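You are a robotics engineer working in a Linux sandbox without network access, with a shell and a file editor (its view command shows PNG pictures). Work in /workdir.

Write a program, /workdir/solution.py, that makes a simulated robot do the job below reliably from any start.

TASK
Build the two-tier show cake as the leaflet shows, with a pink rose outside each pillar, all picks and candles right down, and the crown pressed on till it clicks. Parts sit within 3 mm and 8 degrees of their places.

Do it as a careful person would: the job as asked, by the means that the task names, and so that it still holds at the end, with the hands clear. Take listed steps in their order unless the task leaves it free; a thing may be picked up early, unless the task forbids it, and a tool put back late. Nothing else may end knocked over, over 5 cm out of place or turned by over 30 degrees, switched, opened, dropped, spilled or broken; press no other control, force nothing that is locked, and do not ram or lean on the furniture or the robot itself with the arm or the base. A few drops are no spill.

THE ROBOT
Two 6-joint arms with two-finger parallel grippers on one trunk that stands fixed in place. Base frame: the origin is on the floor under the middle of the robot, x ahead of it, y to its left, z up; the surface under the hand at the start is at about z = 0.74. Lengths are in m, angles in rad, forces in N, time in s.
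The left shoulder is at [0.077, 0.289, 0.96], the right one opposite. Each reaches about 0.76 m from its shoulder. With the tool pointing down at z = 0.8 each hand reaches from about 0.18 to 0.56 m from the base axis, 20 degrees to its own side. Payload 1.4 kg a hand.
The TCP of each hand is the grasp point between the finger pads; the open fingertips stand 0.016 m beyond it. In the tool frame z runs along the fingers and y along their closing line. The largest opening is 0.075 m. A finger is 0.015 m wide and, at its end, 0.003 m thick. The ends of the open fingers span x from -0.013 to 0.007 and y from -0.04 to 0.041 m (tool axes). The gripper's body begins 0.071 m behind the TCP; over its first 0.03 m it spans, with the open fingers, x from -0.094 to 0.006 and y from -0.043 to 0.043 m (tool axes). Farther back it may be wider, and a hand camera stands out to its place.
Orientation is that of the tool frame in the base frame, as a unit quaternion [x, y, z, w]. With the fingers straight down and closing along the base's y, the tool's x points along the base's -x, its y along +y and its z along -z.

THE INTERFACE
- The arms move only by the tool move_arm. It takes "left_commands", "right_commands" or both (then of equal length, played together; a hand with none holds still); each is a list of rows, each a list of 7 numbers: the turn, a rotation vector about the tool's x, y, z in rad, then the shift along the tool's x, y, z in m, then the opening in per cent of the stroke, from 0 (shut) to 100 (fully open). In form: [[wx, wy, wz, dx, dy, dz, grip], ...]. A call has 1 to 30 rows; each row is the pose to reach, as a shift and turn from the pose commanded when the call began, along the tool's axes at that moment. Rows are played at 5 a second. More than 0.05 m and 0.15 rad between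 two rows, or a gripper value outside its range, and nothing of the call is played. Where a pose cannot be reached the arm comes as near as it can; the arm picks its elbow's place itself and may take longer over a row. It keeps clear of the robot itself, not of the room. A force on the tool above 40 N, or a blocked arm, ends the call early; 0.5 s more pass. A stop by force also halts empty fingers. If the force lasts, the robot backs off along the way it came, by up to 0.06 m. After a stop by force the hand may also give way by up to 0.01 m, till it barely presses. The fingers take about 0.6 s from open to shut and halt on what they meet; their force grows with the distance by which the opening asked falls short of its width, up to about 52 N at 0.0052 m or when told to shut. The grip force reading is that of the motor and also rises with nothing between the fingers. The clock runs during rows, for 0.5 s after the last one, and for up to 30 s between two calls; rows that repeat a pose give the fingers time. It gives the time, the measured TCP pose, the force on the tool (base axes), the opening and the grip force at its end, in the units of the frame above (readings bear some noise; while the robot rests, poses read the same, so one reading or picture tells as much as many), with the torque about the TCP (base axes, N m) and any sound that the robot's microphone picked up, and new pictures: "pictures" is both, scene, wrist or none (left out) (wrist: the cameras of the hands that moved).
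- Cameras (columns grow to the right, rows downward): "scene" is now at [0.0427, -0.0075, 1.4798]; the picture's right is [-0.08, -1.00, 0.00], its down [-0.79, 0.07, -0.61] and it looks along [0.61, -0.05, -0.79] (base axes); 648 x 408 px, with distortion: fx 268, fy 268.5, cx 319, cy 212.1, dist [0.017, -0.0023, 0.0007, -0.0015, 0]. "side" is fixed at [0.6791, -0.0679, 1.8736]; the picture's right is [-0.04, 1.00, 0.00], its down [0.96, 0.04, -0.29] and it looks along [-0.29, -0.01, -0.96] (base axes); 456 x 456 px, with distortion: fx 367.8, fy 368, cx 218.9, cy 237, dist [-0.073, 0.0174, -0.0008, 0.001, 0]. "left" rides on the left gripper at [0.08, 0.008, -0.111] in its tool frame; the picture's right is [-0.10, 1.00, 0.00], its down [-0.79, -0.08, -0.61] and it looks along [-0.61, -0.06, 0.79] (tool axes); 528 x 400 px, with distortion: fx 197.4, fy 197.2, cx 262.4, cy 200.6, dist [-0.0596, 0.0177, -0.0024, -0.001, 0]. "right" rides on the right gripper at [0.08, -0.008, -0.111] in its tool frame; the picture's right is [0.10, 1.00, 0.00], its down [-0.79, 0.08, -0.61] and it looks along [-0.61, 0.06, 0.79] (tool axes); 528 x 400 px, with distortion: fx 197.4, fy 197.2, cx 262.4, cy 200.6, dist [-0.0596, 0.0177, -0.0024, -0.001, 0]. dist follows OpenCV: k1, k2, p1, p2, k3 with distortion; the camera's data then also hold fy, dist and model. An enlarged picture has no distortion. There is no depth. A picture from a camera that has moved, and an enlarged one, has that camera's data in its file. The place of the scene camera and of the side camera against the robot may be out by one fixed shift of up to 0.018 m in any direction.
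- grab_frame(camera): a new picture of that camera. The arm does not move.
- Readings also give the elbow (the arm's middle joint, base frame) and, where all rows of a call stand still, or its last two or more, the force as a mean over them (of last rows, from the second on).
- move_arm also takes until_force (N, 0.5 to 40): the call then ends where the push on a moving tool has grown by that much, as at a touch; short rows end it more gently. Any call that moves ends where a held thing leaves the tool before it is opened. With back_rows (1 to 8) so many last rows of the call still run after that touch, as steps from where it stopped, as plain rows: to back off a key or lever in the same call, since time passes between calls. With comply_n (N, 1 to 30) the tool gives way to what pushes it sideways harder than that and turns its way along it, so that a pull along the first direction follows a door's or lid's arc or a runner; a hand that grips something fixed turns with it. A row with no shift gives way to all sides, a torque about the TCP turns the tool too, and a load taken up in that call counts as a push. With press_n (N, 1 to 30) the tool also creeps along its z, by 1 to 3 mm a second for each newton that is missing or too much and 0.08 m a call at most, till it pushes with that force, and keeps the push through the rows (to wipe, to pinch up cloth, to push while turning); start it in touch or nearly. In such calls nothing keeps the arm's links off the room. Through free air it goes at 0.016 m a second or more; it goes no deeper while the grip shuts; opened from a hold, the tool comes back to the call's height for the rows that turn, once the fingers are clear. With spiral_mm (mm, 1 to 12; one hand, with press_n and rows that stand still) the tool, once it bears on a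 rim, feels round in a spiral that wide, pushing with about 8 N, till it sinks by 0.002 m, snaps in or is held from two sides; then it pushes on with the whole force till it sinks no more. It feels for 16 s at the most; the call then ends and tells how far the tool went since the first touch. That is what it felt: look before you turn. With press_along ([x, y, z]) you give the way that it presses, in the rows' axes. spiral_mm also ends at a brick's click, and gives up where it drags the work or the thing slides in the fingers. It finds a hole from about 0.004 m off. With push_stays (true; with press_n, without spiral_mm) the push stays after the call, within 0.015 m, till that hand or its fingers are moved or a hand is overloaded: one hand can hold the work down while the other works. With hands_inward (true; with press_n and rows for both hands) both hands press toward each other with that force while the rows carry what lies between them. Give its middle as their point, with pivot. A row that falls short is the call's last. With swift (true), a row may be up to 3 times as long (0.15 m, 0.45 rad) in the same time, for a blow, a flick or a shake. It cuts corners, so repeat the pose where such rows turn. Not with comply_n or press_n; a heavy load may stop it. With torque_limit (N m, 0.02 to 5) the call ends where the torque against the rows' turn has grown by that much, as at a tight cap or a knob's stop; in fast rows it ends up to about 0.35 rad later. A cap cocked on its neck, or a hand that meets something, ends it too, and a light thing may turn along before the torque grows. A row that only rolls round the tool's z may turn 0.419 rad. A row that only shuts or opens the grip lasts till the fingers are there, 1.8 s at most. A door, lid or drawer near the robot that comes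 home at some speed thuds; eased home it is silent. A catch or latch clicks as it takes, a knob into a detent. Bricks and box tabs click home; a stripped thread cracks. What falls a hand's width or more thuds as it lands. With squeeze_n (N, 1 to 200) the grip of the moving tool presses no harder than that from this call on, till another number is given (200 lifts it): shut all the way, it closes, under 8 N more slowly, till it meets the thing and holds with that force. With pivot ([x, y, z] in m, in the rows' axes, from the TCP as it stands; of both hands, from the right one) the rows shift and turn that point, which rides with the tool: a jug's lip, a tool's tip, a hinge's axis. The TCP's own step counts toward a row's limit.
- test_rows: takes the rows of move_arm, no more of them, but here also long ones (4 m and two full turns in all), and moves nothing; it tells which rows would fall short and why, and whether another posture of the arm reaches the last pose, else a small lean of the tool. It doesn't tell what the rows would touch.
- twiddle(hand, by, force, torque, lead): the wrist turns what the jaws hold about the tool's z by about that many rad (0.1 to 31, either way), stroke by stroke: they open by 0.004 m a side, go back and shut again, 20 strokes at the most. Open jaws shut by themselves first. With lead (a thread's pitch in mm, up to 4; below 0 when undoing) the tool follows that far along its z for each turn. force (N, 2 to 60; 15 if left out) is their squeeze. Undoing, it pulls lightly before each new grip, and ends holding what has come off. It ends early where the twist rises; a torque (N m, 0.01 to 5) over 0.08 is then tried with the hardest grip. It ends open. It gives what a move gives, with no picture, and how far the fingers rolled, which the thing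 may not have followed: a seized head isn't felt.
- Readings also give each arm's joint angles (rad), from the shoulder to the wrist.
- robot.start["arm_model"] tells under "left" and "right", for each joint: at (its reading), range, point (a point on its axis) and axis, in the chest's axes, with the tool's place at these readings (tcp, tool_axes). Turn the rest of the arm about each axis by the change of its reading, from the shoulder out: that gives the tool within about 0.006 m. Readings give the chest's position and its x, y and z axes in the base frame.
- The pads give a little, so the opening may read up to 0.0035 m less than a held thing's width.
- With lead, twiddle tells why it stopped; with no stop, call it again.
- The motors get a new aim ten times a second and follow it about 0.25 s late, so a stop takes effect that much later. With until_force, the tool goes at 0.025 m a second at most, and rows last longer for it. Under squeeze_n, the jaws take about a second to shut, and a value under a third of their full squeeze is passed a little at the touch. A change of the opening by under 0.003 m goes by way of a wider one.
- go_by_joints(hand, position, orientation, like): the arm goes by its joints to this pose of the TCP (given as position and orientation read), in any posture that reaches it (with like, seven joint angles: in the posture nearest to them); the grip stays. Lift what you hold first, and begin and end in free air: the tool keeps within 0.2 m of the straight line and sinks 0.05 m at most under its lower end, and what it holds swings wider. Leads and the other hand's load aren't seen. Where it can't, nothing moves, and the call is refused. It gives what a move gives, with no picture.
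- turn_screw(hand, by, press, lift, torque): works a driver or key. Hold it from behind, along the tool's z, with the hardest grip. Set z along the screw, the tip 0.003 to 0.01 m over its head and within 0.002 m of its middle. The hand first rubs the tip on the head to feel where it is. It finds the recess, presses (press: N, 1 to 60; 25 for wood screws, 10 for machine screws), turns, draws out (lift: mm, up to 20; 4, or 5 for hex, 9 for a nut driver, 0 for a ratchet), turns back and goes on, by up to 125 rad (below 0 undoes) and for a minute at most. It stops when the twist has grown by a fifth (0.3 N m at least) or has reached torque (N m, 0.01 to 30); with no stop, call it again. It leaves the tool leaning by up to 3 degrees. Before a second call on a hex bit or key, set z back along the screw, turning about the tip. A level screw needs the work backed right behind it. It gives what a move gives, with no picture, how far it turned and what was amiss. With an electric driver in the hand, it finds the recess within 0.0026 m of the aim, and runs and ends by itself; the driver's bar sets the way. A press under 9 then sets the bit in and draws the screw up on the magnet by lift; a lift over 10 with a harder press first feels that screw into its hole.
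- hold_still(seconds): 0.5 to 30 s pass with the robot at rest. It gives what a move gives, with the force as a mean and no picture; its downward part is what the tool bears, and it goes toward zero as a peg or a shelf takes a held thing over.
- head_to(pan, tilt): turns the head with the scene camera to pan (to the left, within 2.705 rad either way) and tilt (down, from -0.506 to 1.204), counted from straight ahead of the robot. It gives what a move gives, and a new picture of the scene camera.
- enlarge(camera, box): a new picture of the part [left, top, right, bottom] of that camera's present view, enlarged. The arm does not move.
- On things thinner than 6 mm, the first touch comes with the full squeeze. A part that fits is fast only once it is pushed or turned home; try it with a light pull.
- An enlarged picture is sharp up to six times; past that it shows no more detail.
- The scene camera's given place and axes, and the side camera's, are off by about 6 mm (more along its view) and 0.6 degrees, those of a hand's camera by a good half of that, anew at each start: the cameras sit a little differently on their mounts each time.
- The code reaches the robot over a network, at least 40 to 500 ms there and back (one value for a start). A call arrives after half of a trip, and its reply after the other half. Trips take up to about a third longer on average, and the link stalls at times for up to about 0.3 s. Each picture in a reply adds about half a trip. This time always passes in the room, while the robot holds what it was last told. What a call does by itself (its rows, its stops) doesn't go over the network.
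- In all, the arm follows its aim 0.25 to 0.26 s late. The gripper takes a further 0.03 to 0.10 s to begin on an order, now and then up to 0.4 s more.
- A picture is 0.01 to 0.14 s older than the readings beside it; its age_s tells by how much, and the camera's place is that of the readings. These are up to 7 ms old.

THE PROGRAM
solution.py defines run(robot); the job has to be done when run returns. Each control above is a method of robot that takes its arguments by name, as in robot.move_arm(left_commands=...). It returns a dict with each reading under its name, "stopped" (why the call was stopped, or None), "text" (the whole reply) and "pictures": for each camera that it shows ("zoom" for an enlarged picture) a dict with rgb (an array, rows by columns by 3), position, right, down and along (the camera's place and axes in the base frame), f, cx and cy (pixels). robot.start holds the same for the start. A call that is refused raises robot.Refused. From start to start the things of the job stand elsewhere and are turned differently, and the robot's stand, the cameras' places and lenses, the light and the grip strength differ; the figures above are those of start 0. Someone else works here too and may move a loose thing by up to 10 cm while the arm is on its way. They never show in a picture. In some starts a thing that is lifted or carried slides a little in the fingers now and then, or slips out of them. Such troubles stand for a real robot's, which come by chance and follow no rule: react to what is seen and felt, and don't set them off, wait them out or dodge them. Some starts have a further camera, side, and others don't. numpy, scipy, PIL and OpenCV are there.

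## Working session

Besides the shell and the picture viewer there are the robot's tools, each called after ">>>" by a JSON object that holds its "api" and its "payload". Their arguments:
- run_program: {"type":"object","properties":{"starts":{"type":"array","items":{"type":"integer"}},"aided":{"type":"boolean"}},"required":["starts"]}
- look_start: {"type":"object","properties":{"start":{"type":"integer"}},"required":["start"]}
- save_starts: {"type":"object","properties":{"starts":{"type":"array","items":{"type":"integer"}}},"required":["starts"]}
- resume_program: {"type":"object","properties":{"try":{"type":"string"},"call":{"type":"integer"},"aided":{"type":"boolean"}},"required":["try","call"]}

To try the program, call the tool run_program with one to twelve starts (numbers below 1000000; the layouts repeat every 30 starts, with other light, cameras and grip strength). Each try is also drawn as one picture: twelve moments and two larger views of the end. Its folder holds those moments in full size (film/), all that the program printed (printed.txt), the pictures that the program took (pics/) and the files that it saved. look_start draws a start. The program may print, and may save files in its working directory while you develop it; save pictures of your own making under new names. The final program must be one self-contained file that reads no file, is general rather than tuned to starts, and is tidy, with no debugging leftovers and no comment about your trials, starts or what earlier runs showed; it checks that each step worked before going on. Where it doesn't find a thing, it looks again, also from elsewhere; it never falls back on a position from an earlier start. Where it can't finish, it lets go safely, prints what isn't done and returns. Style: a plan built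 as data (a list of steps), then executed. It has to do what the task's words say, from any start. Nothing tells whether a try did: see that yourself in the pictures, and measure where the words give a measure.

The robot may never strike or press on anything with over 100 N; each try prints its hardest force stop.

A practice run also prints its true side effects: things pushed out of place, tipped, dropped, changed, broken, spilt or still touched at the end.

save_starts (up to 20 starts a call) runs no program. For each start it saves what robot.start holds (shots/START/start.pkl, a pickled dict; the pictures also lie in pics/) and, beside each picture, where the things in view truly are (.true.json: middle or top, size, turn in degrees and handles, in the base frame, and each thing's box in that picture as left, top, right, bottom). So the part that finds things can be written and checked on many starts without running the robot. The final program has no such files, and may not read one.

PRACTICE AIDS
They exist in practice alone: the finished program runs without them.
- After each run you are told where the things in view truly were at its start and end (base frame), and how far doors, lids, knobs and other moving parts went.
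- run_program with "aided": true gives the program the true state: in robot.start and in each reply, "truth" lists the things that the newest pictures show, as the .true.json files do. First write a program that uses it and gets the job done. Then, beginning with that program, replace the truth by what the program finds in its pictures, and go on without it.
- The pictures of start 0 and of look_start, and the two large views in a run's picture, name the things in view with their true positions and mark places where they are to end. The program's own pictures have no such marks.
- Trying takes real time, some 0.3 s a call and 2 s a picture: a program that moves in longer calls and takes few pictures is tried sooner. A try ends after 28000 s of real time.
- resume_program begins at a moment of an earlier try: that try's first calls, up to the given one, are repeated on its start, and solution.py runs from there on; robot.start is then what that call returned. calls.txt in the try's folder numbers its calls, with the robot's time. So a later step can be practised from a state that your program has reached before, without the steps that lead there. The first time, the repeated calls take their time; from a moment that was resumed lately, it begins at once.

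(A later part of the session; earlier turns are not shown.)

```bash
cd /workdir; cat > tmp/tab.py <<'E'
import pickle,json,glob,numpy as np
for n in range(40):
    s=pickle.load(open(f'shots/{n}/start.pkl','rb'))
    th={}
    for f in glob.glob(f'shots/{n}/pics/*.true.json'):
        for t in json.load(open(f))['things']:
            th[(t['name'],tuple(t['centre']))]=t
    def g(nm): return [t for k,t in th.items() if nm in k[0]]
    lo=g('lower'); up=g('upper'); ro=g('rose'); cr=g('crown')
    print(n,list(s['pictures'])[3:],'L',s['left_position'],np.round(s['left_orientation'],2),'R',s['right_position'][:2], 'lo',[(t['centre'],t['yaw']) for t in lo],'up',[(t['centre'][:2],t['yaw']) for t in up],'ro',np.mean([t['centre'][:2] for t in ro],0).round(3),ro[0]['yaw'],len(ro),len(g('candle')),len(cr))
names=set()
for f in glob.glob('shots/*/pics/*.true.json'):
    for t in json.load(open(f))['things']: names.add((t['name'],tuple(t['size']),tuple(t['foot_top_z']),tuple(t.keys())))
for n in sorted(names): print(n)
E
python3 tmp/tab.py
```

```text
0 ['side'] L [0.3146, 0.1093, 0.9823] [ 0.  1. -0.  0.] R [0.3154, -0.1124] lo [([0.486, -0.009, 0.773], -91.0)] up [([0.51, -0.355], -100.0)] ro [0.424 0.27 ] -82.0 9 2 0
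1 ['side'] L [0.3096, 0.1241, 0.9822] [ 0.    1.   -0.01  0.  ] R [0.3128, -0.1164] lo [([0.482, 0.009, 0.773], -85.0)] up [([0.506, -0.264], -65.0)] ro [0.418 0.278] -89.0 9 2 0
2 ['side'] L [0.2552, 0.4745, 0.9792] [0.   1.   0.01 0.  ] R [0.301, -0.1444] lo [([0.497, 0.01, 0.773], -96.0)] up [([0.481, -0.342], -112.0)] ro [0.42 0.27] -96.0 9 2 0
3 ['side'] L [0.2567, 0.4672, 1.0231] [0.   1.   0.01 0.  ] R [0.3065, -0.1316] lo [([0.486, -0.01, 0.773], -85.0)] up [([0.514, -0.287], -77.0)] ro [0.423 0.269] -81.0 9 2 0
4 ['side'] L [0.2594, 0.4682, 0.9803] [ 0.    1.    0.01 -0.  ] R [0.3173, -0.1055] lo [([0.48, -0.003, 0.773], -97.0)] up [([0.537, -0.37], -114.0)] ro [0.424 0.249] -89.0 9 2 0
5 ['side'] L [0.2512, 0.4763, 0.9795] [-0.    1.    0.01 -0.  ] R [0.301, -0.139] lo [([0.528, -0.015, 0.773], -87.0)] up [([0.518, -0.358], -123.0)] ro [0.426 0.286] -93.0 9 2 0
6 ['side'] L [0.3106, 0.122, 0.9826] [ 0.  1. -0.  0.] R [0.314, -0.1119] lo [([0.533, 0.005, 0.773], -86.0)] up [([0.492, -0.302], -76.0)] ro [0.426 0.256] -91.0 9 2 0
7 ['side'] L [0.2563, 0.4704, 0.9809] [-0.  1.  0.  0.] R [0.2992, -0.1485] lo [([0.542, 0.012, 0.773], -90.0)] up [([0.547, -0.35], -108.0)] ro [0.415 0.262] -88.0 9 2 0
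8 ['side'] L [0.2638, 0.4616, 1.031] [-0.    1.    0.01  0.  ] R [0.3021, -0.1405] lo [([0.502, -0.019, 0.773], -95.0)] up [([0.521, -0.326], -83.0)] ro [0.422 0.265] -94.0 9 2 0
9 ['side'] L [0.2585, 0.4683, 0.9803] [-0.    1.    0.01 -0.  ] R [0.3121, -0.1163] lo [([0.511, -0.007, 0.773], -104.0)] up [([0.508, -0.288], -76.0)] ro [0.427 0.272] -93.0 9 2 0
10 ['side'] L [0.3126, 0.1064, 0.9825] [ 0.    1.    0.   -0.01] R [0.3089, -0.1248] lo [([0.492, -0.006, 0.773], -83.0)] up [([0.505, -0.333], -85.0)] ro [0.424 0.272] -84.0 9 2 0
11 ['side'] L [0.2584, 0.4694, 0.9809] [ 0.    1.    0.01 -0.  ] R [0.2958, -0.1505] lo [([0.474, 0.007, 0.773], -83.0)] up [([0.528, -0.295], -78.0)] ro [0.418 0.269] -95.0 9 2 0
12 ['side'] L [0.26, 0.4651, 0.9814] [-0.    1.    0.01 -0.  ] R [0.3163, -0.1081] lo [([0.513, -0.002, 0.773], -78.0)] up [([0.49, -0.314], -90.0)] ro [0.431 0.25 ] -90.0 9 2 0
13 ['side'] L [0.2546, 0.4753, 0.9806] [-0.    1.    0.01  0.  ] R [0.3086, -0.1233] lo [([0.51, 0.012, 0.773], -86.0)] up [([0.527, -0.351], -106.0)] ro [0.421 0.279] -90.0 9 2 0
14 ['side'] L [0.2553, 0.4724, 1.0094] [ 0.    1.    0.01 -0.  ] R [0.3037, -0.1328] lo [([0.488, -0.006, 0.773], -98.0)] up [([0.49, -0.296], -97.0)] ro [0.421 0.255] -86.0 9 2 0
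15 ['side'] L [0.2572, 0.4736, 1.0064] [-0.    1.    0.01  0.  ] R [0.2441, -0.1153] lo [([0.507, -0.031, 0.773], -91.0)] up [([0.495, -0.29], -92.0)] ro [0.413 0.266] -77.0 9 2 0
16 ['side'] L [0.3109, 0.1217, 0.9812] [-0.    1.   -0.01  0.  ] R [0.3055, -0.1354] lo [([0.487, -0.007, 0.773], -97.0)] up [([0.514, -0.331], -100.0)] ro [0.412 0.26 ] -88.0 9 2 0
17 ['side'] L [0.2656, 0.4587, 1.028] [-0.    1.    0.01  0.  ] R [0.296, -0.1524] lo [([0.524, -0.028, 0.773], -89.0)] up [([0.512, -0.294], -69.0)] ro [0.42  0.261] -93.0 9 2 0
18 ['side'] L [0.3127, 0.1209, 0.9821] [-0.  1. -0.  0.] R [0.2581, -0.087] lo [([0.484, -0.009, 0.773], -85.0)] up [([0.503, -0.314], -94.0)] ro [0.431 0.25 ] -90.0 9 2 0
19 ['side'] L [0.2573, 0.4744, 0.9812] [-0.  1.  0.  0.] R [0.3187, -0.0982] lo [([0.523, -0.005, 0.773], -93.0)] up [([0.484, -0.313], -106.0)] ro [0.426 0.256] -88.0 9 2 0
20 ['side'] L [0.2589, 0.4654, 0.9806] [-0.  1.  0. -0.] R [0.3073, -0.1299] lo [([0.516, -0.009, 0.773], -82.0)] up [([0.524, -0.303], -92.0)] ro [0.417 0.255] -91.0 9 2 0
21 ['side'] L [0.2517, 0.4784, 1.0091] [-0.    1.    0.01 -0.  ] R [0.2563, -0.0972] lo [([0.468, 0.005, 0.773], -94.0)] up [([0.541, -0.338], -110.0)] ro [0.429 0.284] -88.0 9 2 0
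22 ['side'] L [0.2514, 0.4793, 1.0302] [-0.    1.    0.01  0.  ] R [0.2635, -0.071] lo [([0.473, -0.003, 0.773], -102.0)] up [([0.493, -0.304], -101.0)] ro [0.419 0.29 ] -90.0 9 2 0
23 ['side'] L [0.2522, 0.4738, 1.0283] [-0.    1.    0.01  0.  ] R [0.3184, -0.0998] lo [([0.523, 0.002, 0.773], -87.0)] up [([0.541, -0.314], -105.0)] ro [0.424 0.275] -93.0 9 2 0
24 ['side'] L [0.2551, 0.4719, 0.9801] [-0.    1.    0.01  0.  ] R [0.3182, -0.1003] lo [([0.473, 0.011, 0.773], -84.0)] up [([0.521, -0.35], -112.0)] ro [0.417 0.258] -88.0 9 2 0
25 ['side'] L [0.2592, 0.47, 0.9805] [-0.    1.    0.01  0.  ] R [0.2638, -0.075] lo [([0.518, 0.001, 0.773], -92.0)] up [([0.534, -0.303], -88.0)] ro [0.429 0.263] -86.0 9 2 0
26 ['side'] L [0.2593, 0.4689, 1.0014] [ 0.    1.    0.01 -0.  ] R [0.3107, -0.1224] lo [([0.461, -0.008, 0.773], -96.0)] up [([0.534, -0.341], -108.0)] ro [0.425 0.253] -91.0 9 2 0
27 ['side'] L [0.2628, 0.4671, 0.9812] [0. 1. 0. 0.] R [0.3047, -0.1404] lo [([0.484, -0.004, 0.773], -83.0)] up [([0.521, -0.346], -99.0)] ro [0.421 0.268] -98.0 9 2 0
28 ['side'] L [0.3038, 0.1369, 0.9818] [ 0.  1. -0.  0.] R [0.3011, -0.1433] lo [([0.525, 0.0, 0.773], -97.0)] up [([0.523, -0.266], -87.0)] ro [0.417 0.266] -94.0 9 2 0
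29 ['side'] L [0.2572, 0.4671, 0.9803] [-0.    1.    0.01 -0.  ] R [0.2577, -0.0887] lo [([0.461, -0.006, 0.773], -80.0)] up [([0.548, -0.361], -107.0)] ro [0.429 0.266] -89.0 9 2 0
30 ['side'] L [0.2591, 0.4692, 0.981] [-0.    1.    0.01  0.  ] R [0.3109, -0.1232] lo [([0.486, -0.009, 0.773], -91.0)] up [([0.51, -0.355], -100.0)] ro [0.424 0.27 ] -82.0 9 2 0
31 ['side'] L [0.304, 0.1351, 0.9824] [ 0.    1.   -0.01 -0.  ] R [0.3102, -0.125] lo [([0.482, 0.009, 0.773], -85.0)] up [([0.506, -0.264], -65.0)] ro [0.418 0.278] -89.0 9 2 0
32 ['side'] L [0.2529, 0.473, 0.9992] [ 0.    1.    0.01 -0.  ] R [0.3085, -0.1276] lo [([0.497, 0.01, 0.773], -96.0)] up [([0.481, -0.341], -112.0)] ro [0.42 0.27] -96.0 9 2 0
33 ['side'] L [0.2563, 0.4669, 1.0029] [0.   1.   0.01 0.  ] R [0.2472, -0.1143] lo [([0.486, -0.01, 0.773], -85.0)] up [([0.514, -0.288], -77.0)] ro [0.423 0.268] -81.0 9 2 0
34 ['side'] L [0.2607, 0.4681, 0.9812] [ 0.    1.    0.01 -0.  ] R [0.3048, -0.1344] lo [([0.48, -0.003, 0.773], -97.0)] up [([0.537, -0.37], -114.0)] ro [0.424 0.249] -89.0 9 2 0
35 ['side'] L [0.3117, 0.1181, 0.982] [ 0.  1. -0.  0.] R [0.2992, -0.1415] lo [([0.528, -0.015, 0.773], -87.0)] up [([0.518, -0.358], -123.0)] ro [0.426 0.286] -93.0 9 2 0
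36 ['side'] L [0.2601, 0.4648, 0.9802] [ 0.    1.    0.01 -0.  ] R [0.3189, -0.1014] lo [([0.533, 0.005, 0.773], -86.0)] up [([0.492, -0.302], -76.0)] ro [0.426 0.256] -91.0 9 2 0
37 ['side'] L [0.2559, 0.4701, 0.9809] [-0.  1.  0.  0.] R [0.301, -0.1445] lo [([0.542, 0.012, 0.773], -90.0)] up [([0.547, -0.35], -108.0)] ro [0.415 0.262] -88.0 9 2 0
38 ['side'] L [0.2637, 0.4642, 0.9804] [-0.    1.    0.01 -0.  ] R [0.3085, -0.1255] lo [([0.502, -0.019, 0.773], -95.0)] up [([0.521, -0.326], -83.0)] ro [0.422 0.265] -94.0 9 2 0
39 ['side'] L [0.2597, 0.4692, 1.0265] [-0.    1.    0.01 -0.  ] R [0.3029, -0.1318] lo [([0.511, -0.007, 0.773], -104.0)] up [([0.508, -0.288], -76.0)] ro [0.427 0.272] -93.0 9 2 0
('blue cake candle', (0.016, 0.016, 0.061), (0.748, 0.809), ('name', 'centre', 'size', 'yaw', 'tilt', 'foot_top_z'))
('blue cake candle', (0.016, 0.016, 0.061), (0.748, 0.809), ('name', 'centre', 'size', 'yaw', 'tilt', 'foot_top_z', 'box'))
('cake pillar', (0.022, 0.022, 0.074), (0.748, 0.822), ('name', 'centre', 'size', 'yaw', 'tilt', 'foot_top_z'))
('cake pillar', (0.022, 0.022, 0.074), (0.748, 0.822), ('name', 'centre', 'size', 'yaw', 'tilt', 'foot_top_z', 'box'))
('lower cake tier', (0.25, 0.25, 0.066), (0.74, 0.806), ('name', 'centre', 'size', 'yaw', 'tilt', 'foot_top_z', 'box'))
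('pink sugar rose', (0.03, 0.03, 0.052), (0.748, 0.799), ('name', 'centre', 'size', 'yaw', 'tilt', 'foot_top_z'))
('pink sugar rose', (0.03, 0.03, 0.052), (0.748, 0.799), ('name', 'centre', 'size', 'yaw', 'tilt', 'foot_top_z', 'box'))
('pink sugar rose', (0.03, 0.03, 0.052), (0.748, 0.8), ('name', 'centre', 'size', 'yaw', 'tilt', 'foot_top_z'))
('pink sugar rose', (0.03, 0.03, 0.052), (0.748, 0.8), ('name', 'centre', 'size', 'yaw', 'tilt', 'foot_top_z', 'box'))
('upper cake tier', (0.132, 0.132, 0.112), (0.748, 0.86), ('name', 'centre', 'size', 'yaw', 'tilt', 'foot_top_z'))
('upper cake tier', (0.132, 0.132, 0.112), (0.748, 0.86), ('name', 'centre', 'size', 'yaw', 'tilt', 'foot_top_z', 'box'))
('yellow sugar rose', (0.03, 0.03, 0.052), (0.748, 0.799), ('name', 'centre', 'size', 'yaw', 'tilt', 'foot_top_z'))
('yellow sugar rose', (0.03, 0.03, 0.052), (0.748, 0.799), ('name', 'centre', 'size', 'yaw', 'tilt', 'foot_top_z', 'box'))
('yellow sugar rose', (0.03, 0.03, 0.052), (0.748, 0.8), ('name', 'centre', 'size', 'yaw', 'tilt', 'foot_top_z'))
('yellow sugar rose', (0.03, 0.03, 0.052), (0.748, 0.8), ('name', 'centre', 'size', 'yaw', 'tilt', 'foot_top_z', 'box'))
```

```bash
cd /workdir; cat > solution.py <<'E'
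import numpy as np, pickle
from scipy.spatial.transform import Rotation as Rot
def run(robot):
    s=robot.start
    print([a for a in dir(robot) if not a.startswith('_')])
    def rows(h,target,n=8):
        p=np.array(s[h+'_position']); R=Rot.from_quat(s[h+'_orientation'])
        d=R.inv().apply(np.array(target)-p)
        return [[0,0,0,*(d*(i+1)/n),100] for i in range(n)]
    r=robot.move_arm(left_commands=rows('left',[0.25,0.47,1.0],12),right_commands=rows('right',[0.22,-0.33,0.98],12),pictures='both')
    print(r['text'])
    print({k:v for k,v in r.items() if k not in('text','pictures')})
    r=robot.head_to(pan=-0.2,tilt=0.85)
    print(r['text'])
    for cam,box in [('side',[0,300,220,440]),('side',[0,335,110,430]),('side',[100,330,210,430]),('side',[80,220,190,330]),('side',[190,240,290,340]),('side',[290,230,390,330])]:
        r=robot.enlarge(camera=cam,box=box)
        print(r['text']); z=r['pictures']['zoom']; print({k:(v if k!='rgb' else v.shape) for k,v in z.items()})
    for box in [[290,100,430,220],[290,100,360,160],[350,100,430,160],[290,150,360,215],[340,150,420,215]]:
        r=robot.enlarge(camera='scene',box=box)
        print(r['text']); z=r['pictures']['zoom']; print({k:(v if k!='rgb' else v.shape) for k,v in z.items()})
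E
```

```text
(no output)
```

>>> {"api": "run_program", "payload": {"starts": [0], "aided": true}}

```text
start 0: the program ran to its end; ended at 6 s after 13 calls; force stops 0; side effects: none; picture: runs/003_start0/film.png
truly, at the start (base frame, m): lower cake tier middle [0.486, -0.009, 0.773], turned -91.0 degrees; pink sugar rose middle [0.358, 0.32, 0.774], turned -82.0 degrees; yellow sugar rose middle [0.367, 0.262, 0.774], turned -82.0 degrees; yellow sugar rose middle [0.375, 0.205, 0.774], turned -82.0 degrees; pink sugar rose middle [0.416, 0.328, 0.774], turned -82.0 degrees; yellow sugar rose middle [0.424, 0.27, 0.774], turned -82.0 degrees; yellow sugar rose middle [0.432, 0.213, 0.774], turned -82.0 degrees; pink sugar rose middle [0.473, 0.336, 0.774], turned -82.0 degrees; yellow sugar rose middle [0.481, 0.279, 0.774], turned -82.0 degrees; yellow sugar rose middle [0.49, 0.221, 0.774], turned -82.0 degrees; cake pillar middle [0.531, 0.344, 0.785], turned -82.0 degrees; cake pillar middle [0.539, 0.287, 0.785], turned -82.0 degrees; cake pillar middle [0.547, 0.229, 0.785], turned -82.0 degrees; upper cake tier middle [0.51, -0.355, 0.804], turned -100.0 degrees; blue cake candle middle [0.364, -0.263, 0.778], turned -100.0 degrees; blue cake candle middle [0.357, -0.307, 0.778], turned -100.0 degrees
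truly, at the end (base frame, m): lower cake tier middle [0.486, -0.009, 0.773], turned -91.0 degrees; pink sugar rose middle [0.358, 0.32, 0.774], turned -82.0 degrees; yellow sugar rose middle [0.367, 0.262, 0.774], turned -82.0 degrees; yellow sugar rose middle [0.375, 0.205, 0.774], turned -82.0 degrees; pink sugar rose middle [0.416, 0.328, 0.774], turned -82.0 degrees; yellow sugar rose middle [0.424, 0.27, 0.774], turned -82.0 degrees; yellow sugar rose middle [0.432, 0.213, 0.774], turned -82.0 degrees; pink sugar rose middle [0.473, 0.336, 0.774], turned -82.0 degrees; yellow sugar rose middle [0.481, 0.279, 0.774], turned -82.0 degrees; yellow sugar rose middle [0.49, 0.221, 0.774], turned -82.0 degrees; cake pillar middle [0.531, 0.344, 0.785], turned -82.0 degrees; cake pillar middle [0.539, 0.287, 0.785], turned -82.0 degrees; cake pillar middle [0.547, 0.229, 0.785], turned -82.0 degrees; upper cake tier middle [0.51, -0.355, 0.804], turned -100.0 degrees; blue cake candle middle [0.364, -0.263, 0.778], turned -100.0 degrees; blue cake candle middle [0.357, -0.307, 0.778], turned -100.0 degrees
, 'cy': -358.6, 'age_s': 0.091, 'rgb': (456, 456, 3)}
4.06 times; it has an f, cx and cy of its own
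{'position': array([ 0.6791, -0.0679,  1.8736]), 'right': array([-0.0388,  0.9992,  0.    ]), 'down': array([ 0.9553,  0.037 , -0.2934]), 'along': array([-0.2932, -0.0114, -0.956 ]), 'f': 1493.4, 'cx': 573.4, 'cy': 70.8, 'age_s': 0.108, 'rgb': (456, 456, 3)}
4.52 times; it has an f, cx and cy of its own
{'position': array([ 0.6791, -0.0679,  1.8736]), 'right': array([-0.0388,  0.9992,  0.    ]), 'down': array([ 0.9553,  0.037 , -0.2934]), 'along': array([-0.2932, -0.0114, -0.956 ]), 'f': 1662.6, 'cx': 131.7, 'cy': -13.6, 'age_s': 0.068, 'rgb': (456, 456, 3)}
4.42 times; it has an f, cx and cy of its own
{'position': array([ 0.6791, -0.0679,  1.8736]), 'right': array([-0.0388,  0.9992,  0.    ]), 'down': array([ 0.9553,  0.037 , -0.2934]), 'along': array([-0.2932, -0.0114, -0.956 ]), 'f': 1627.2, 'cx': -315.3, 'cy': 33.5, 'age_s': 0.095, 'rgb': (456, 456, 3)}
3.44 times; it has an f, cx and cy of its own
{'position': array([ 0.0461, -0.0188,  1.4861]), 'right': array([-0.2005, -0.9797,  0.    ]), 'down': array([-0.735 ,  0.1505, -0.6611]), 'along': array([ 0.6477, -0.1326, -0.7503]), 'f': 920.6, 'cx': 183.3, 'cy': 383.5, 'age_s': 0.045, 'rgb': (411, 648, 3)}
6.88 times; it has an f, cx and cy of its own
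{'position': array([ 0.0461, -0.0188,  1.4861]), 'right': array([-0.2005, -0.9797,  0.    ]), 'down': array([-0.735 ,  0.1505, -0.6611]), 'along': array([ 0.6477, -0.1326, -0.7503]), 'f': 1842.5, 'cx': 282.2, 'cy': 767.6, 'age_s': 0.049, 'rgb': (411, 648, 3)}
6.88 times; it has an f, cx and cy of its own
{'position': array([ 0.0461, -0.0188,  1.4861]), 'right': array([-0.2005, -0.9797,  0.    ]), 'down': array([-0.735 ,  0.1505, -0.6611]), 'along': array([ 0.6477, -0.1326, -0.7503]), 'f': 1842.5, 'cx': -163.6, 'cy': 767.6, 'age_s': 0.053, 'rgb': (411, 648, 3)}
6.34 times; it has an f, cx and cy of its own
{'position': array([ 0.0461, -0.0188,  1.4861]), 'right': array([-0.2005, -0.9797,  0.    ]), 'down': array([-0.735 ,  0.1505, -0.6611]), 'along': array([ 0.6477, -0.1326, -0.7503]), 'f': 1698.0, 'cx': 285.7, 'cy': 392.3, 'age_s': 0.036, 'rgb': (411, 648, 3)}
6.34 times; it has an f, cx and cy of its own
{'position': array([ 0.0461, -0.0188,  1.4861]), 'right': array([-0.2005, -0.9797,  0.    ]), 'down': array([-0.735 ,  0.1505, -0.6611]), 'along': array([ 0.6477, -0.1326, -0.7503]), 'f': 1698.0, 'cx': -62.3, 'cy': 392.3, 'age_s': 0.04, 'rgb': (411, 648, 3)}
```

```bash
cd /workdir; ls runs/003_start0 runs/003_start0/pics; head -c 5000 runs/003_start0/printed.txt; cat runs/003_start0/calls.txt
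```

```text
runs/003_start0:
calls.txt
film
film.png
pics
printed.txt
solution.py

runs/003_start0/pics:
000_left.json
000_left.png
000_right.json
000_right.png
000_scene.json
000_scene.png
000_side.json
000_side.png
001_left.json
001_left.png
001_right.json
001_right.png
001_scene.json
001_scene.png
002_scene.json
002_scene.png
003_zoom.json
003_zoom.png
004_zoom.json
004_zoom.png
005_zoom.json
005_zoom.png
006_zoom.json
006_zoom.png
007_zoom.json
007_zoom.png
008_zoom.json
008_zoom.png
009_zoom.json
009_zoom.png
010_zoom.json
010_zoom.png
011_zoom.json
011_zoom.png
012_zoom.json
012_zoom.png
013_zoom.json
013_zoom.png
['Refused', 'start']
time: 3.1
left_position: [0.25, 0.472, 0.9995]
left_orientation: [0.0, 1.0, 0.004, -0.002]
left_ft_force: [-2.5, -3.0, -2.9]
left_moment: [0.06, -0.05, 0.03]
left_gripper_width: 0.0753
left_finger_force: 0.0
left_joint angles: [-0.63, 0.07, 0.0, 1.677, 1.395, 1.58, -0.63]
left_elbow: [0.0889, 0.3234, 1.2226]
right_position: [0.2211, -0.3316, 0.9804]
right_orientation: [-0.002, 1.0, -0.006, 0.004]
right_ft_force: [1.7, 1.0, 1.1]
right_moment: [-0.06, 0.0, -0.03]
right_gripper_width: 0.0749
right_finger_force: 0.1
right_joint angles: [-0.143, -0.257, 0.0, 2.046, 1.344, 1.581, -0.147]
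right_elbow: [0.0123, -0.2935, 1.2147]
left joints allow a turn about the tool's z of: [1.396, -2.793]
right joints allow a turn about the tool's z of: [2.443, -2.094]
chest position: [0.0, 0.0001, 0.96]
chest axes: [[1.0, 0.0, 0.0], [0.0, 1.0, 0.0], [0.0, 0.0, 1.0]]
head pan, tilt: [-0.086, 0.918]
{'stopped': None, 'time': 3.1, 'left_position': [0.25, 0.472, 0.9995], 'left_orientation': [0.0, 1.0, 0.004, -0.002], 'left_ft_force': [-2.5, -3.0, -2.9], 'left_moment': [0.06, -0.05, 0.03], 'left_gripper_width': 0.0753, 'left_finger_force': 0.0, 'left_joint angles': [-0.63, 0.07, 0.0, 1.677, 1.395, 1.58, -0.63], 'left_elbow': [0.0889, 0.3234, 1.2226], 'right_position': [0.2211, -0.3316, 0.9804], 'right_orientation': [-0.002, 1.0, -0.006, 0.004], 'right_ft_force': [1.7, 1.0, 1.1], 'right_moment': [-0.06, 0.0, -0.03], 'right_gripper_width': 0.0749, 'right_finger_force': 0.1, 'right_joint angles': [-0.143, -0.257, 0.0, 2.046, 1.344, 1.581, -0.147], 'right_elbow': [0.0123, -0.2935, 1.2147], "left joints allow a turn about the tool's z of": [1.396, -2.793], "right joints allow a turn about the tool's z of": [2.443, -2.094], 'chest position': [0.0, 0.0001, 0.96], 'chest axes': [[1.0, 0.0, 0.0], [0.0, 1.0, 0.0], [0.0, 0.0, 1.0]], 'head pan, tilt': [-0.086, 0.918], 'truth': [{'name': 'lower cake tier', 'centre': [0.486, -0.009, 0.773], 'size': [0.25, 0.25, 0.066], 'yaw': -91.0, 'tilt': 0, 'foot_top_z': [0.74, 0.806]}, {'name': 'pink sugar rose', 'centre': [0.358, 0.32, 0.774], 'size': [0.03, 0.03, 0.052], 'yaw': -82.0, 'tilt': 0, 'foot_top_z': [0.748, 0.8]}, {'name': 'yellow sugar rose', 'centre': [0.367, 0.262, 0.774], 'size': [0.03, 0.03, 0.052], 'yaw': -82.0, 'tilt': 0, 'foot_top_z': [0.748, 0.799]}, {'name': 'yellow sugar rose', 'centre': [0.375, 0.205, 0.774], 'size': [0.03, 0.03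, 0.052], 'yaw': -82.0, 'tilt': 0, 'foot_top_z': [0.748, 0.8]}, {'name': 'pink sugar rose', 'centre': [0.416, 0.328, 0.774], 'size': [0.03, 0.03, 0.052], 'yaw': -82.0, 'tilt': 0, 'foot_top_z': [0.748, 0.799]}, {'name': 'yellow sugar rose', 'centre': [0.424, 0.27, 0.774], 'size': [0.03, 0.03, 0.052], 'yaw': -82.0, 'tilt': 0, 'foot_top_z': [0.748, 0.799]}, {'name': 'yellow sugar rose', 'centre': [0.432, 0.213, 0.774], 'size': [0.03, 0.03, 0.052], 'yaw': -82.0, 'tilt': 0, 'foot_top_z': [0.748, 0.799]}, {'name': 'pink sugar rose', 'centre': [0.473, 0.336, 0.774], 'size': [0.03, 0.03, 0.052], 'yaw': -82.0, 'tilt': 0, 'foot_top_z': [0.748, 0.799]}, {'name': 'yellow sugar rose', 'centre': [0.481, 0.279, 0.774], 'size': [0.03, 0.03, 0.052], 'yaw': -82.0, 'tilt': 0, 'foot_top_z': [0.748, 0.799]}, {'name': 'yellow sugar rose', 'centre': [0.49, 0.221, 0.774], 'size': [0.03, 0.03, 0.052], 'yaw': -82.0, 'tilt': 0, 'foot_top_z': [0.748, 0.799]}, {'name': 'cake pillar', 'centre': [0.531, 0.344, 0.785], 'size': [0.022, 0.022, 0.074], 'yaw': -82.0, 'tilt': 0, 'foot_top_z': [0.748, 0.822]}, {'name': 'cake pillar', 'centre': [0.539, 0.287, 0.785], 'size': [0.022, 0.022, 0.074], 'yaw': -82.0, 'tilt': 0, 'foot_top_z': [0.748, 0.822]}, {'name': 'cake pillar', 'centre': [0.547, 0.229, 0.785], 'size': [0.022, 0.022, 0.074], 'yaw': -82.0, 'tilt': 0, 'foot_top_z': [0.748, 0.822]}, {'name': 'upper cake tier', 'centre': [0.51, -0.355, 0.804], 'size': [0.132, 0.132, 0.112], 'yaw': -100.0, 'tilt': 0, 'foot_top_z': [0.748, 0.86]}, {'name': 'blue cake candle', 'centre': [0.364, -0.263, 0.778], 'size': [0.016, 0.016, 0.061], 'yaw': -100.0, 'tilt': 0, 'foot_top_z': [0.748, 0.809]}, {'name': 'blue cake candle', 'centre': [0.357, -0.307, 0.778], 'size': [0.016, 0.016, 0.061], 'yaw': -100.0, 'tilt': 0, 'foot_top_z':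 [0.748, 0.809]}]}
time: 4.4
left_position: [0.2507, 0.4725, 0.9998]
left_orientation: [0.001, 1.0, 0.004, -0.001]
left_ft_force: [-1.0, -1.3, -0.2]
left_moment: [0.07, 0.01, 0.01]
left_gripper_width: 0.0753
left_finger_force: 0.0
left_joint angles: [-0.63, 0.072, 0.0, 1.674, 1.393, 1.58, -0.63]
left_elbow: [0.0889, 0.3234, 1.2226]
right_position: [0.2214, -0.3316, 0.9803]
right_orientation: [-0.002, 1.0, -0.006, 0.004]
right_ft_force: [1.1, 0.7, 0.8]
right_moment: [-0.02, 0.01, 0.0]
right_gripper_width: 0.0749
right_finger_force: 0.1
right_joint angles: [-0.141, -0.257, 0.0, 2.046, 1.342, 1.583, -0.145]
right_elbow: [0.0118, -0.2905, 1.2133]
chest position: [0.0, 0.0001, 0.96]
chest axes: [[1.0, 0.0, 0.0], [0.0, 1.0, 0.0], [0.0, 0.0, 1.0]]
head pan, tilt: [-0.202, 0.1 3.1 s move_arm
2 4.4 s head_to
3 4.6 s enlarge
4 4.8 s enlarge
5 4.9 s enlarge
6 5.1 s enlarge
7 5.2 s enlarge
8 5.4 s enlarge
9 5.5 s enlarge
10 5.7 s enlarge
11 5.9 s enlarge
12 6.0 s enlarge
13 6.2 s enlarge
```

View /workdir/runs/003_start0/film.png

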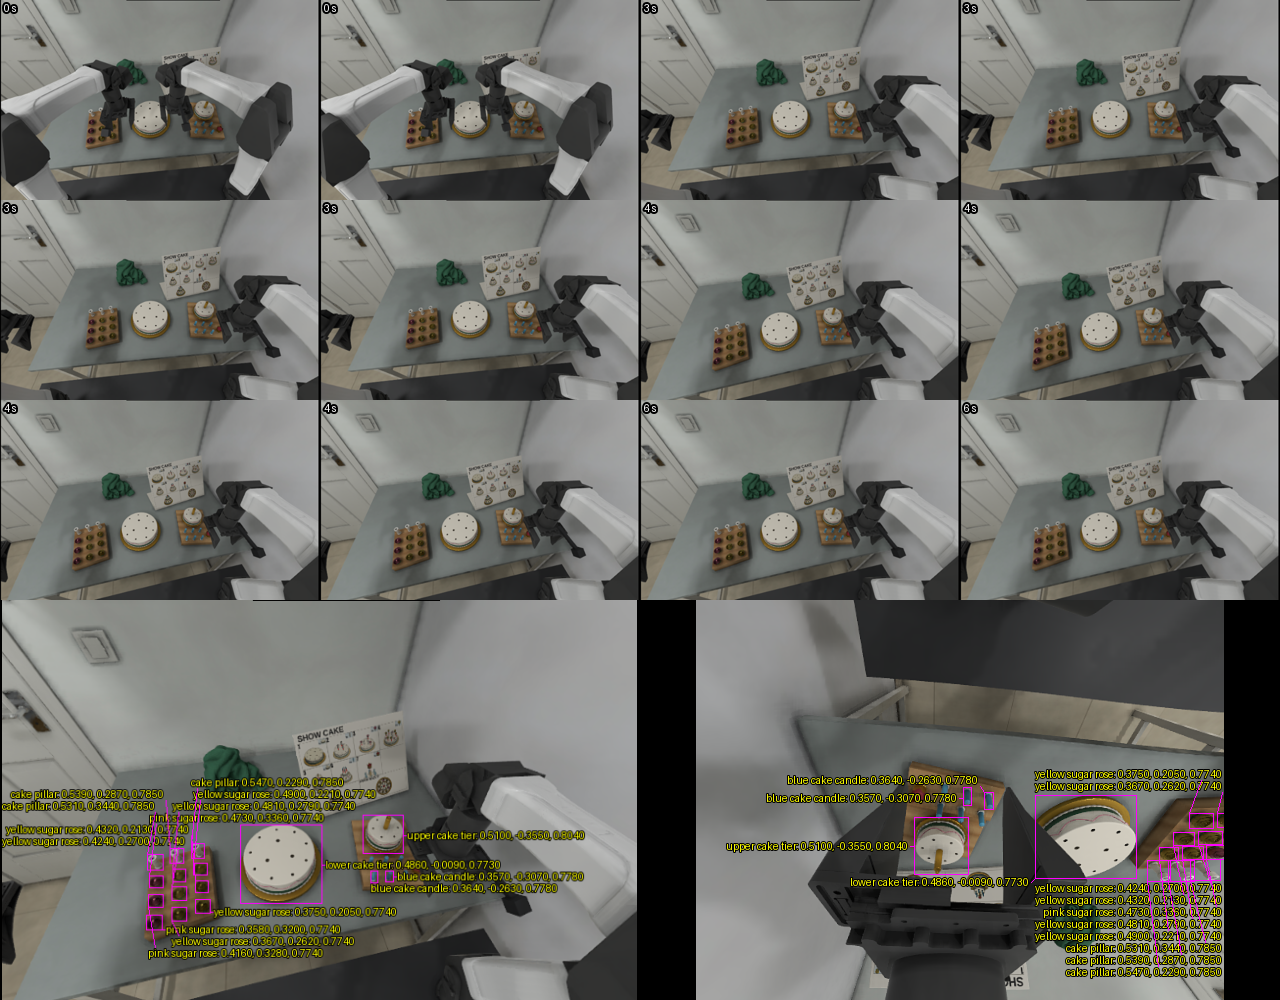

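```bash
cd /workdir; cat > tmp/mont.py <<'E'
import sys
from PIL import Image, ImageDraw
def mont(out,files,cols,scale=1.0,label=True):
    ims=[Image.open(f).convert('RGB') for f in files]
    ims=[i.resize((int(i.width*scale),int(i.height*scale)),Image.LANCZOS) for i in ims]
    w=max(i.width for i in ims);h=max(i.height for i in ims)
    W=Image.new('RGB',(w*cols,h*((len(ims)+cols-1)//cols)))
    for k,i in enumerate(ims):
        if label: ImageDraw.Draw(i).text((2,2),files[k].split('/')[-1],fill=(255,255,0))
        W.paste(i,((k%cols)*w,(k//cols)*h))
    W.save(out)
if __name__=='__main__':
    mont(sys.argv[1],sys.argv[4:],int(sys.argv[2]),float(sys.argv[3]))
E
P=runs/003_start0/pics; python3 tmp/mont.py tmp/a.png 2 1.4 $P/01[0-3]_zoom.png;  python3 tmp/mont.py tmp/b.png 3 1.3 $P/00[6-8]_zoom.png
```

```text
(no output)
```

View /workdir/tmp/a.png

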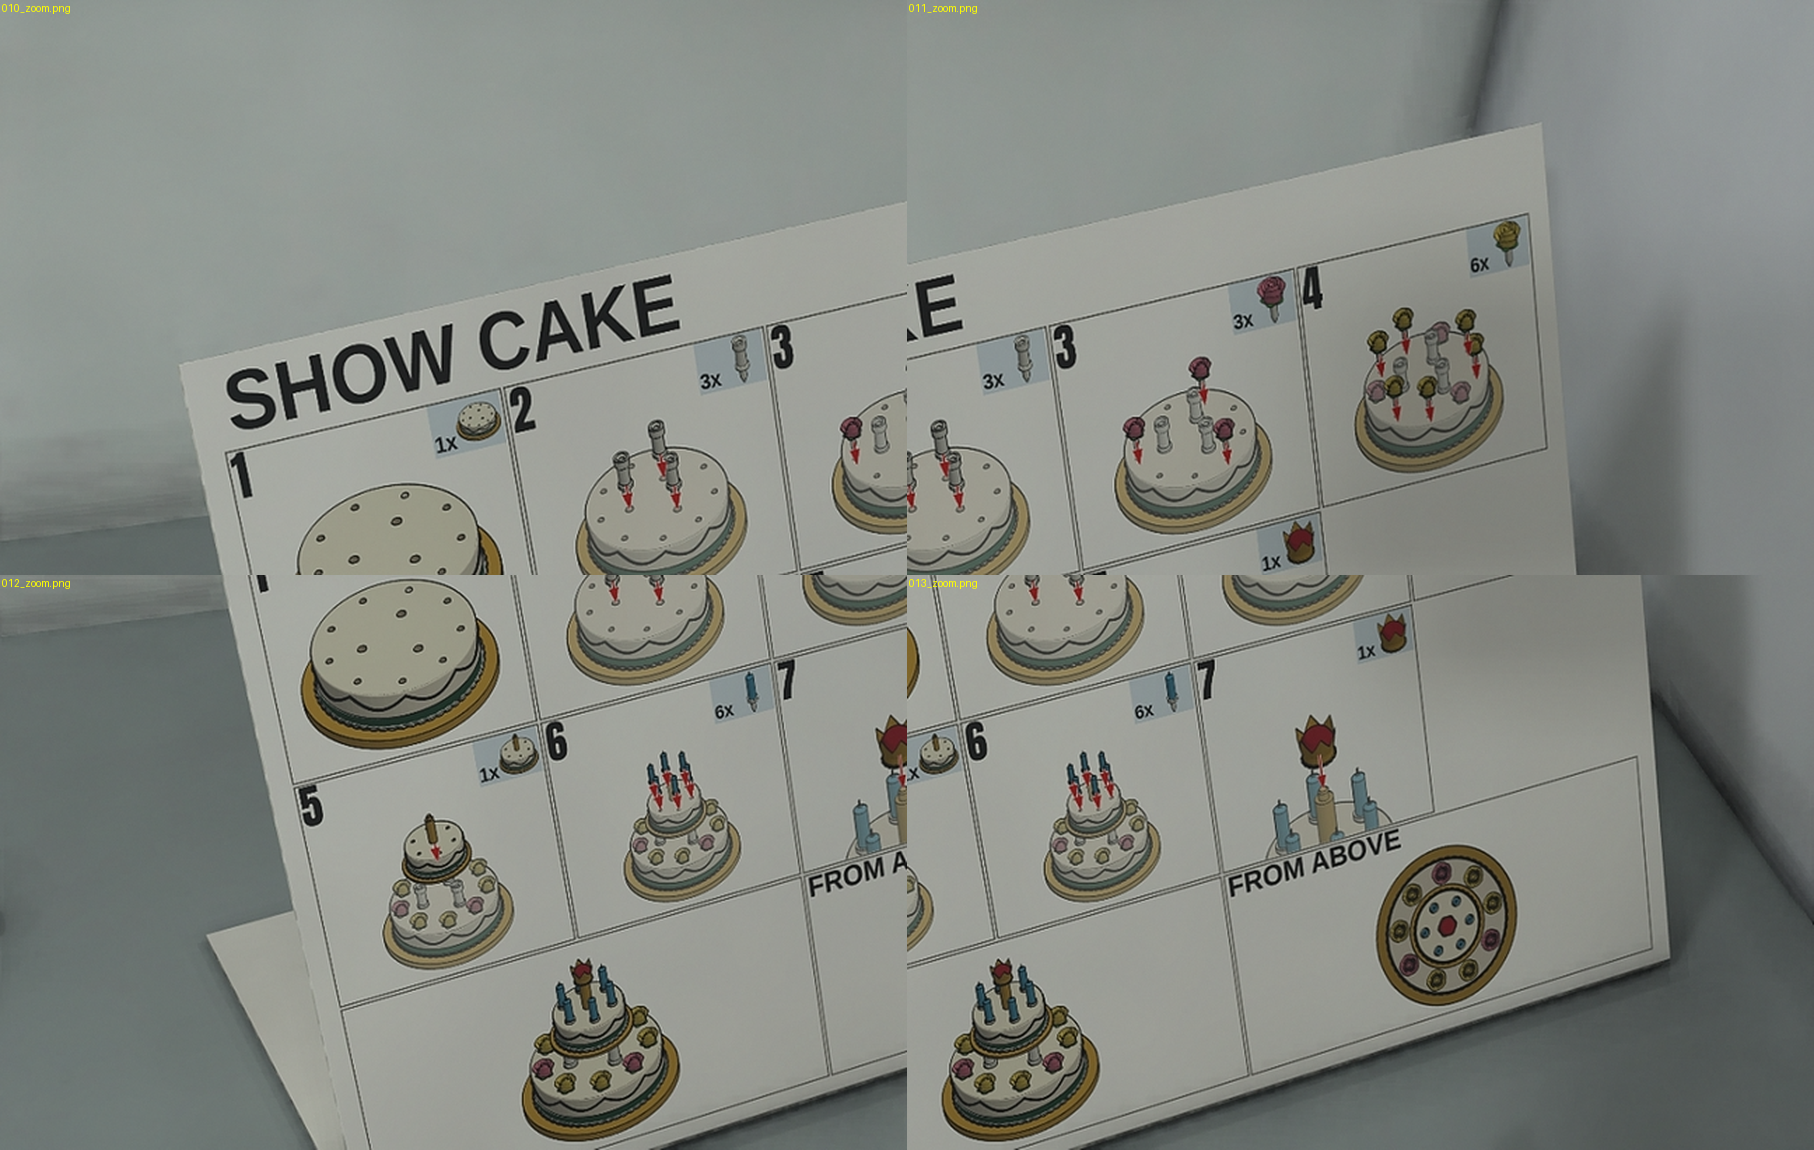

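View /workdir/tmp/b.png

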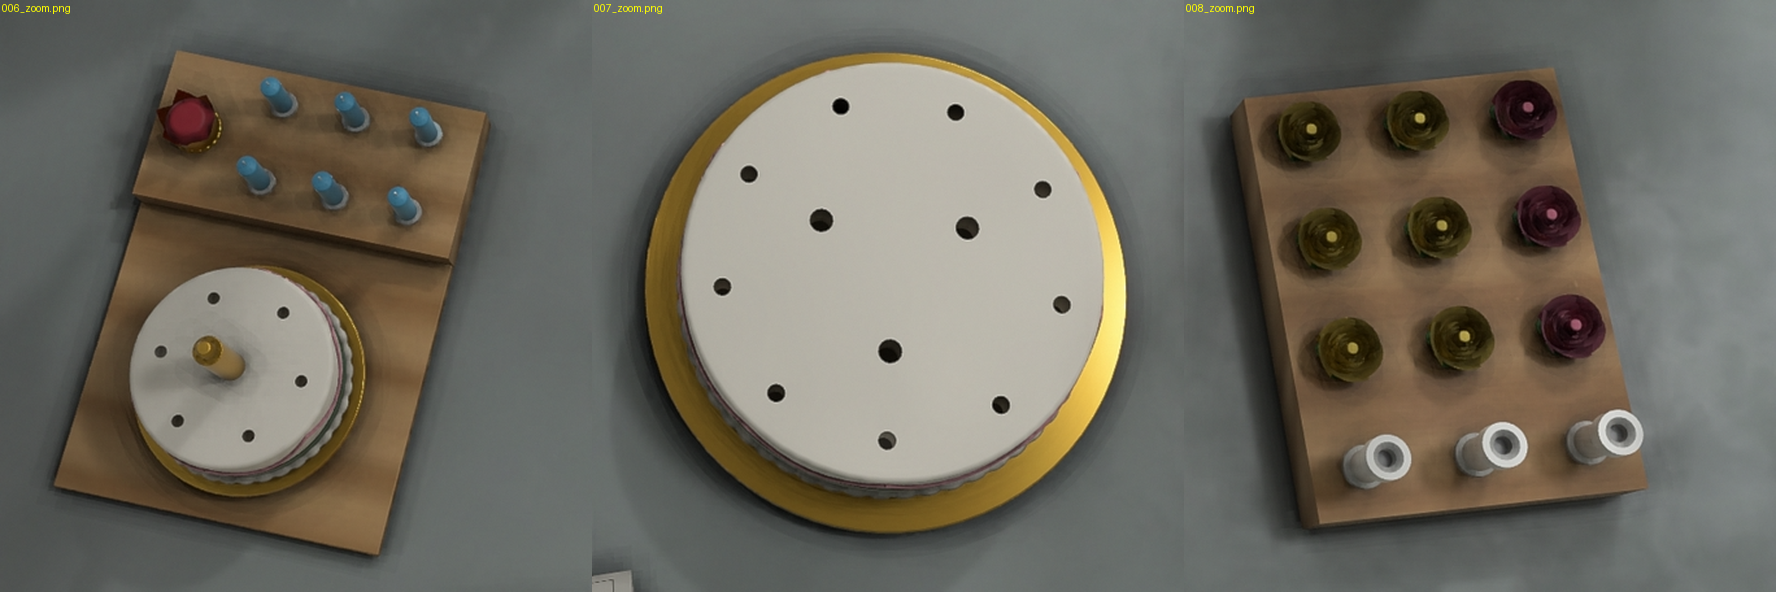

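```bash
cd /workdir; cat > tmp/geo.py <<'E'
import json,numpy as np,cv2
def load(p):
    c=json.load(open(p+'.json')); c={k:(np.array(v) if isinstance(v,list) else v) for k,v in c.items()}
    c['rgb']=cv2.imread(p+'.png')[:,:,::-1].copy(); return c
def hit(c,u,v,z):
    d=c['along']+c['right']*(u-c['cx'])/c['f']+c['down']*(v-c['cy'])/c['f']
    return c['position']+d*(z-c['position'][2])/d[2]
if __name__=='__main__':
  for f,z,th in [('007',0.806,110),('006',0.81,100)]:
    c=load('runs/003_start0/pics/%s_zoom'%f)
    g=c['rgb'].mean(2)
    n,l,st,ce=cv2.connectedComponentsWithStats((g<th).astype(np.uint8))
    P=[];
    for i in range(1,n):
        if 40<st[i,4]<400 and st[i,4]>0.65*st[i,2]*st[i,3]: P.append([*hit(c,*ce[i],z),np.sqrt(st[i,4]/np.pi)*2*np.linalg.norm(hit(c,*ce[i],z)-c['position'])/c['f']])
    P=np.array(P); m=P.mean(0); print(m)
    for p in P: d=p-m; print(np.round([np.hypot(*d[:2])*1e3,np.degrees(np.arctan2(d[1],d[0])),p[3]*1e3],1))
E
python3 tmp/geo.py
mkdir -p dev; cat > dev/base.py <<'E'
import numpy as np, pickle, cv2
from scipy.spatial.transform import Rotation as Rot
np.set_printoptions(precision=4,suppress=True,linewidth=200)
DOWN=Rot.from_quat([0,1,0,0])
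def down(yaw=0,pitch=0,roll=0):
    return Rot.from_euler('z',yaw,degrees=True)*Rot.from_euler('y',-pitch,degrees=True)*Rot.from_euler('x',roll,degrees=True)*DOWN
class Arm:
    def __init__(s,robot,h):
        s.robot=robot;s.h=h;s.r=robot.start
        s.p=np.array(s.r[h+'_position']);s.R=Rot.from_quat(s.r[h+'_orientation']);s.g=100
    def mp(s): return np.array(s.r[s.h+'_position'])
    def mR(s): return Rot.from_quat(s.r[s.h+'_orientation'])
    def go(s,p=None,R=None,g=None,step=0.03,hold=0,n=None,quiet=False,**kw):
        p=s.p if p is None else np.array(p,float);R=s.R if R is None else R
        g=s.g if g is None else g
        d=s.R.inv().apply(p-s.p);w=(s.R.inv()*R).as_rotvec()
        n=n or int(max(1,np.ceil(np.linalg.norm(d)/step),np.ceil(np.linalg.norm(w)/0.12)))
        rows=[[*(w*(i+1)/n),*(d*(i+1)/n),g] for i in range(n)]
        rows+=[rows[-1]]*hold
        s.r=s.robot.move_arm(**{s.h+'_commands':[[float(x) for x in r] for r in rows]},**kw)
        s.p,s.R,s.g=p,R,g
        if not quiet: s.show()
        return s.r
    def show(s):
        r=s.r;h=s.h
        extra=[l for l in r['text'].split('\n') if not l.startswith(('left','right','chest','head','time'))]
        print(h,'t',r['time'],'cmd',s.p,'err',((s.mp()-s.p)*1e3).round(1),'rot',np.degrees((s.mR()*s.R.inv()).as_rotvec()).round(1),'F',r[h+'_ft_force'],'w',r[h+'_gripper_width'],r[h+'_finger_force'],r['stopped'],extra)
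LOG=[]
def snap(robot,arm,tag,box=None,cam=None):
    cam=cam or arm.h
    r=robot.grab_frame(camera=cam) if box is None else robot.enlarge(camera=cam,box=box)
    pic=r['pictures']['zoom' if box is not None else cam]
    LOG.append(dict(tag=tag,pic=pic,read={k:v for k,v in arm.r.items() if k not in('pictures',)},cmd=(arm.p.copy(),arm.R.as_quat())))
    return pic
def dump(name='log.pkl'): pickle.dump(LOG,open(name,'wb'))
E
cat > dev/e1.py <<'E'
def run(robot):
    L=Arm(robot,'left');R=Arm(robot,'right')
    R.go([0.22,-0.33,0.98],down())
    # hover over the cake at several poses
    for i,(p,o) in enumerate([([0.486,-0.009,0.90],down()),([0.486,-0.009,0.86],down()),([0.56,-0.009,0.86],down()),([0.41,-0.009,0.86],down()),([0.486,0.07,0.86],down()),([0.486,-0.08,0.86],down()),([0.486,-0.009,0.86],down(-35)),([0.486,-0.009,0.86],down(35)),([0.486,-0.009,0.86],down(0,15)),([0.486,-0.009,0.86],down(0,-15)),([0.486,-0.009,0.86],down())]):
        L.go(p,o,hold=2)
        snap(robot,L,'cake%d'%i,[132,20,396,220])
    snap(robot,L,'full')
    L.go([0.486,-0.009,0.92])
    L.go([0.54,0.287,0.90],hold=2); snap(robot,L,'pil'); snap(robot,L,'pilz',[176,100,352,233])
    L.go([0.54,0.287,0.86],hold=2); snap(robot,L,'pil'); snap(robot,L,'pilz',[176,100,352,233])
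    L.go([0.367,0.262,0.86],hold=2); snap(robot,L,'ros'); snap(robot,L,'rosz',[176,100,352,233])
    L.go([0.367,0.262,0.84],g=0,hold=4); snap(robot,L,'ros'); snap(robot,L,'rosz',[176,100,352,233])
    L.go([0.25,0.47,1.0],g=100)
    R.go([0.38,-0.33,0.95]);R.go([0.38,-0.33,0.86],hold=2); snap(robot,R,'can'); snap(robot,R,'canz',[176,100,352,233])
    R.go([0.38,-0.33,0.93]);R.go([0.51,-0.355,0.91],hold=2); snap(robot,R,'up'); snap(robot,R,'upz',[176,100,352,233])
    dump()
E
cat dev/base.py dev/e1.py > solution.py
```

```text
[ 0.49636508 -0.01062937  0.806       0.00950527]
[  85.4 -160.7    8.5]
[ 85.3 159.3   8.6]
[  85.4 -120.7    8.7]
[ 85.3 119.2   8.5]
[  42.2 -120.8   11.7]
[ 42.1 119.2  11.7]
[ 85.4 -80.9   8.8]
[85.5 79.3  8.8]
[42.2 -0.6 11.9]
[ 85.4 -40.7   9. ]
[85.4 39.3  9.1]
[85.4 -0.7  8.9]
[ 0.5213066  -0.35700687  0.81        0.00701615]
[  40.1 -159.5    6.9]
[ 40.  140.1   6.8]
[ 40.1 -99.4   7.2]
[40.1 80.5  6.9]
[ 40.1 -39.7   7.3]
[39.9 20.5  7. ]
```

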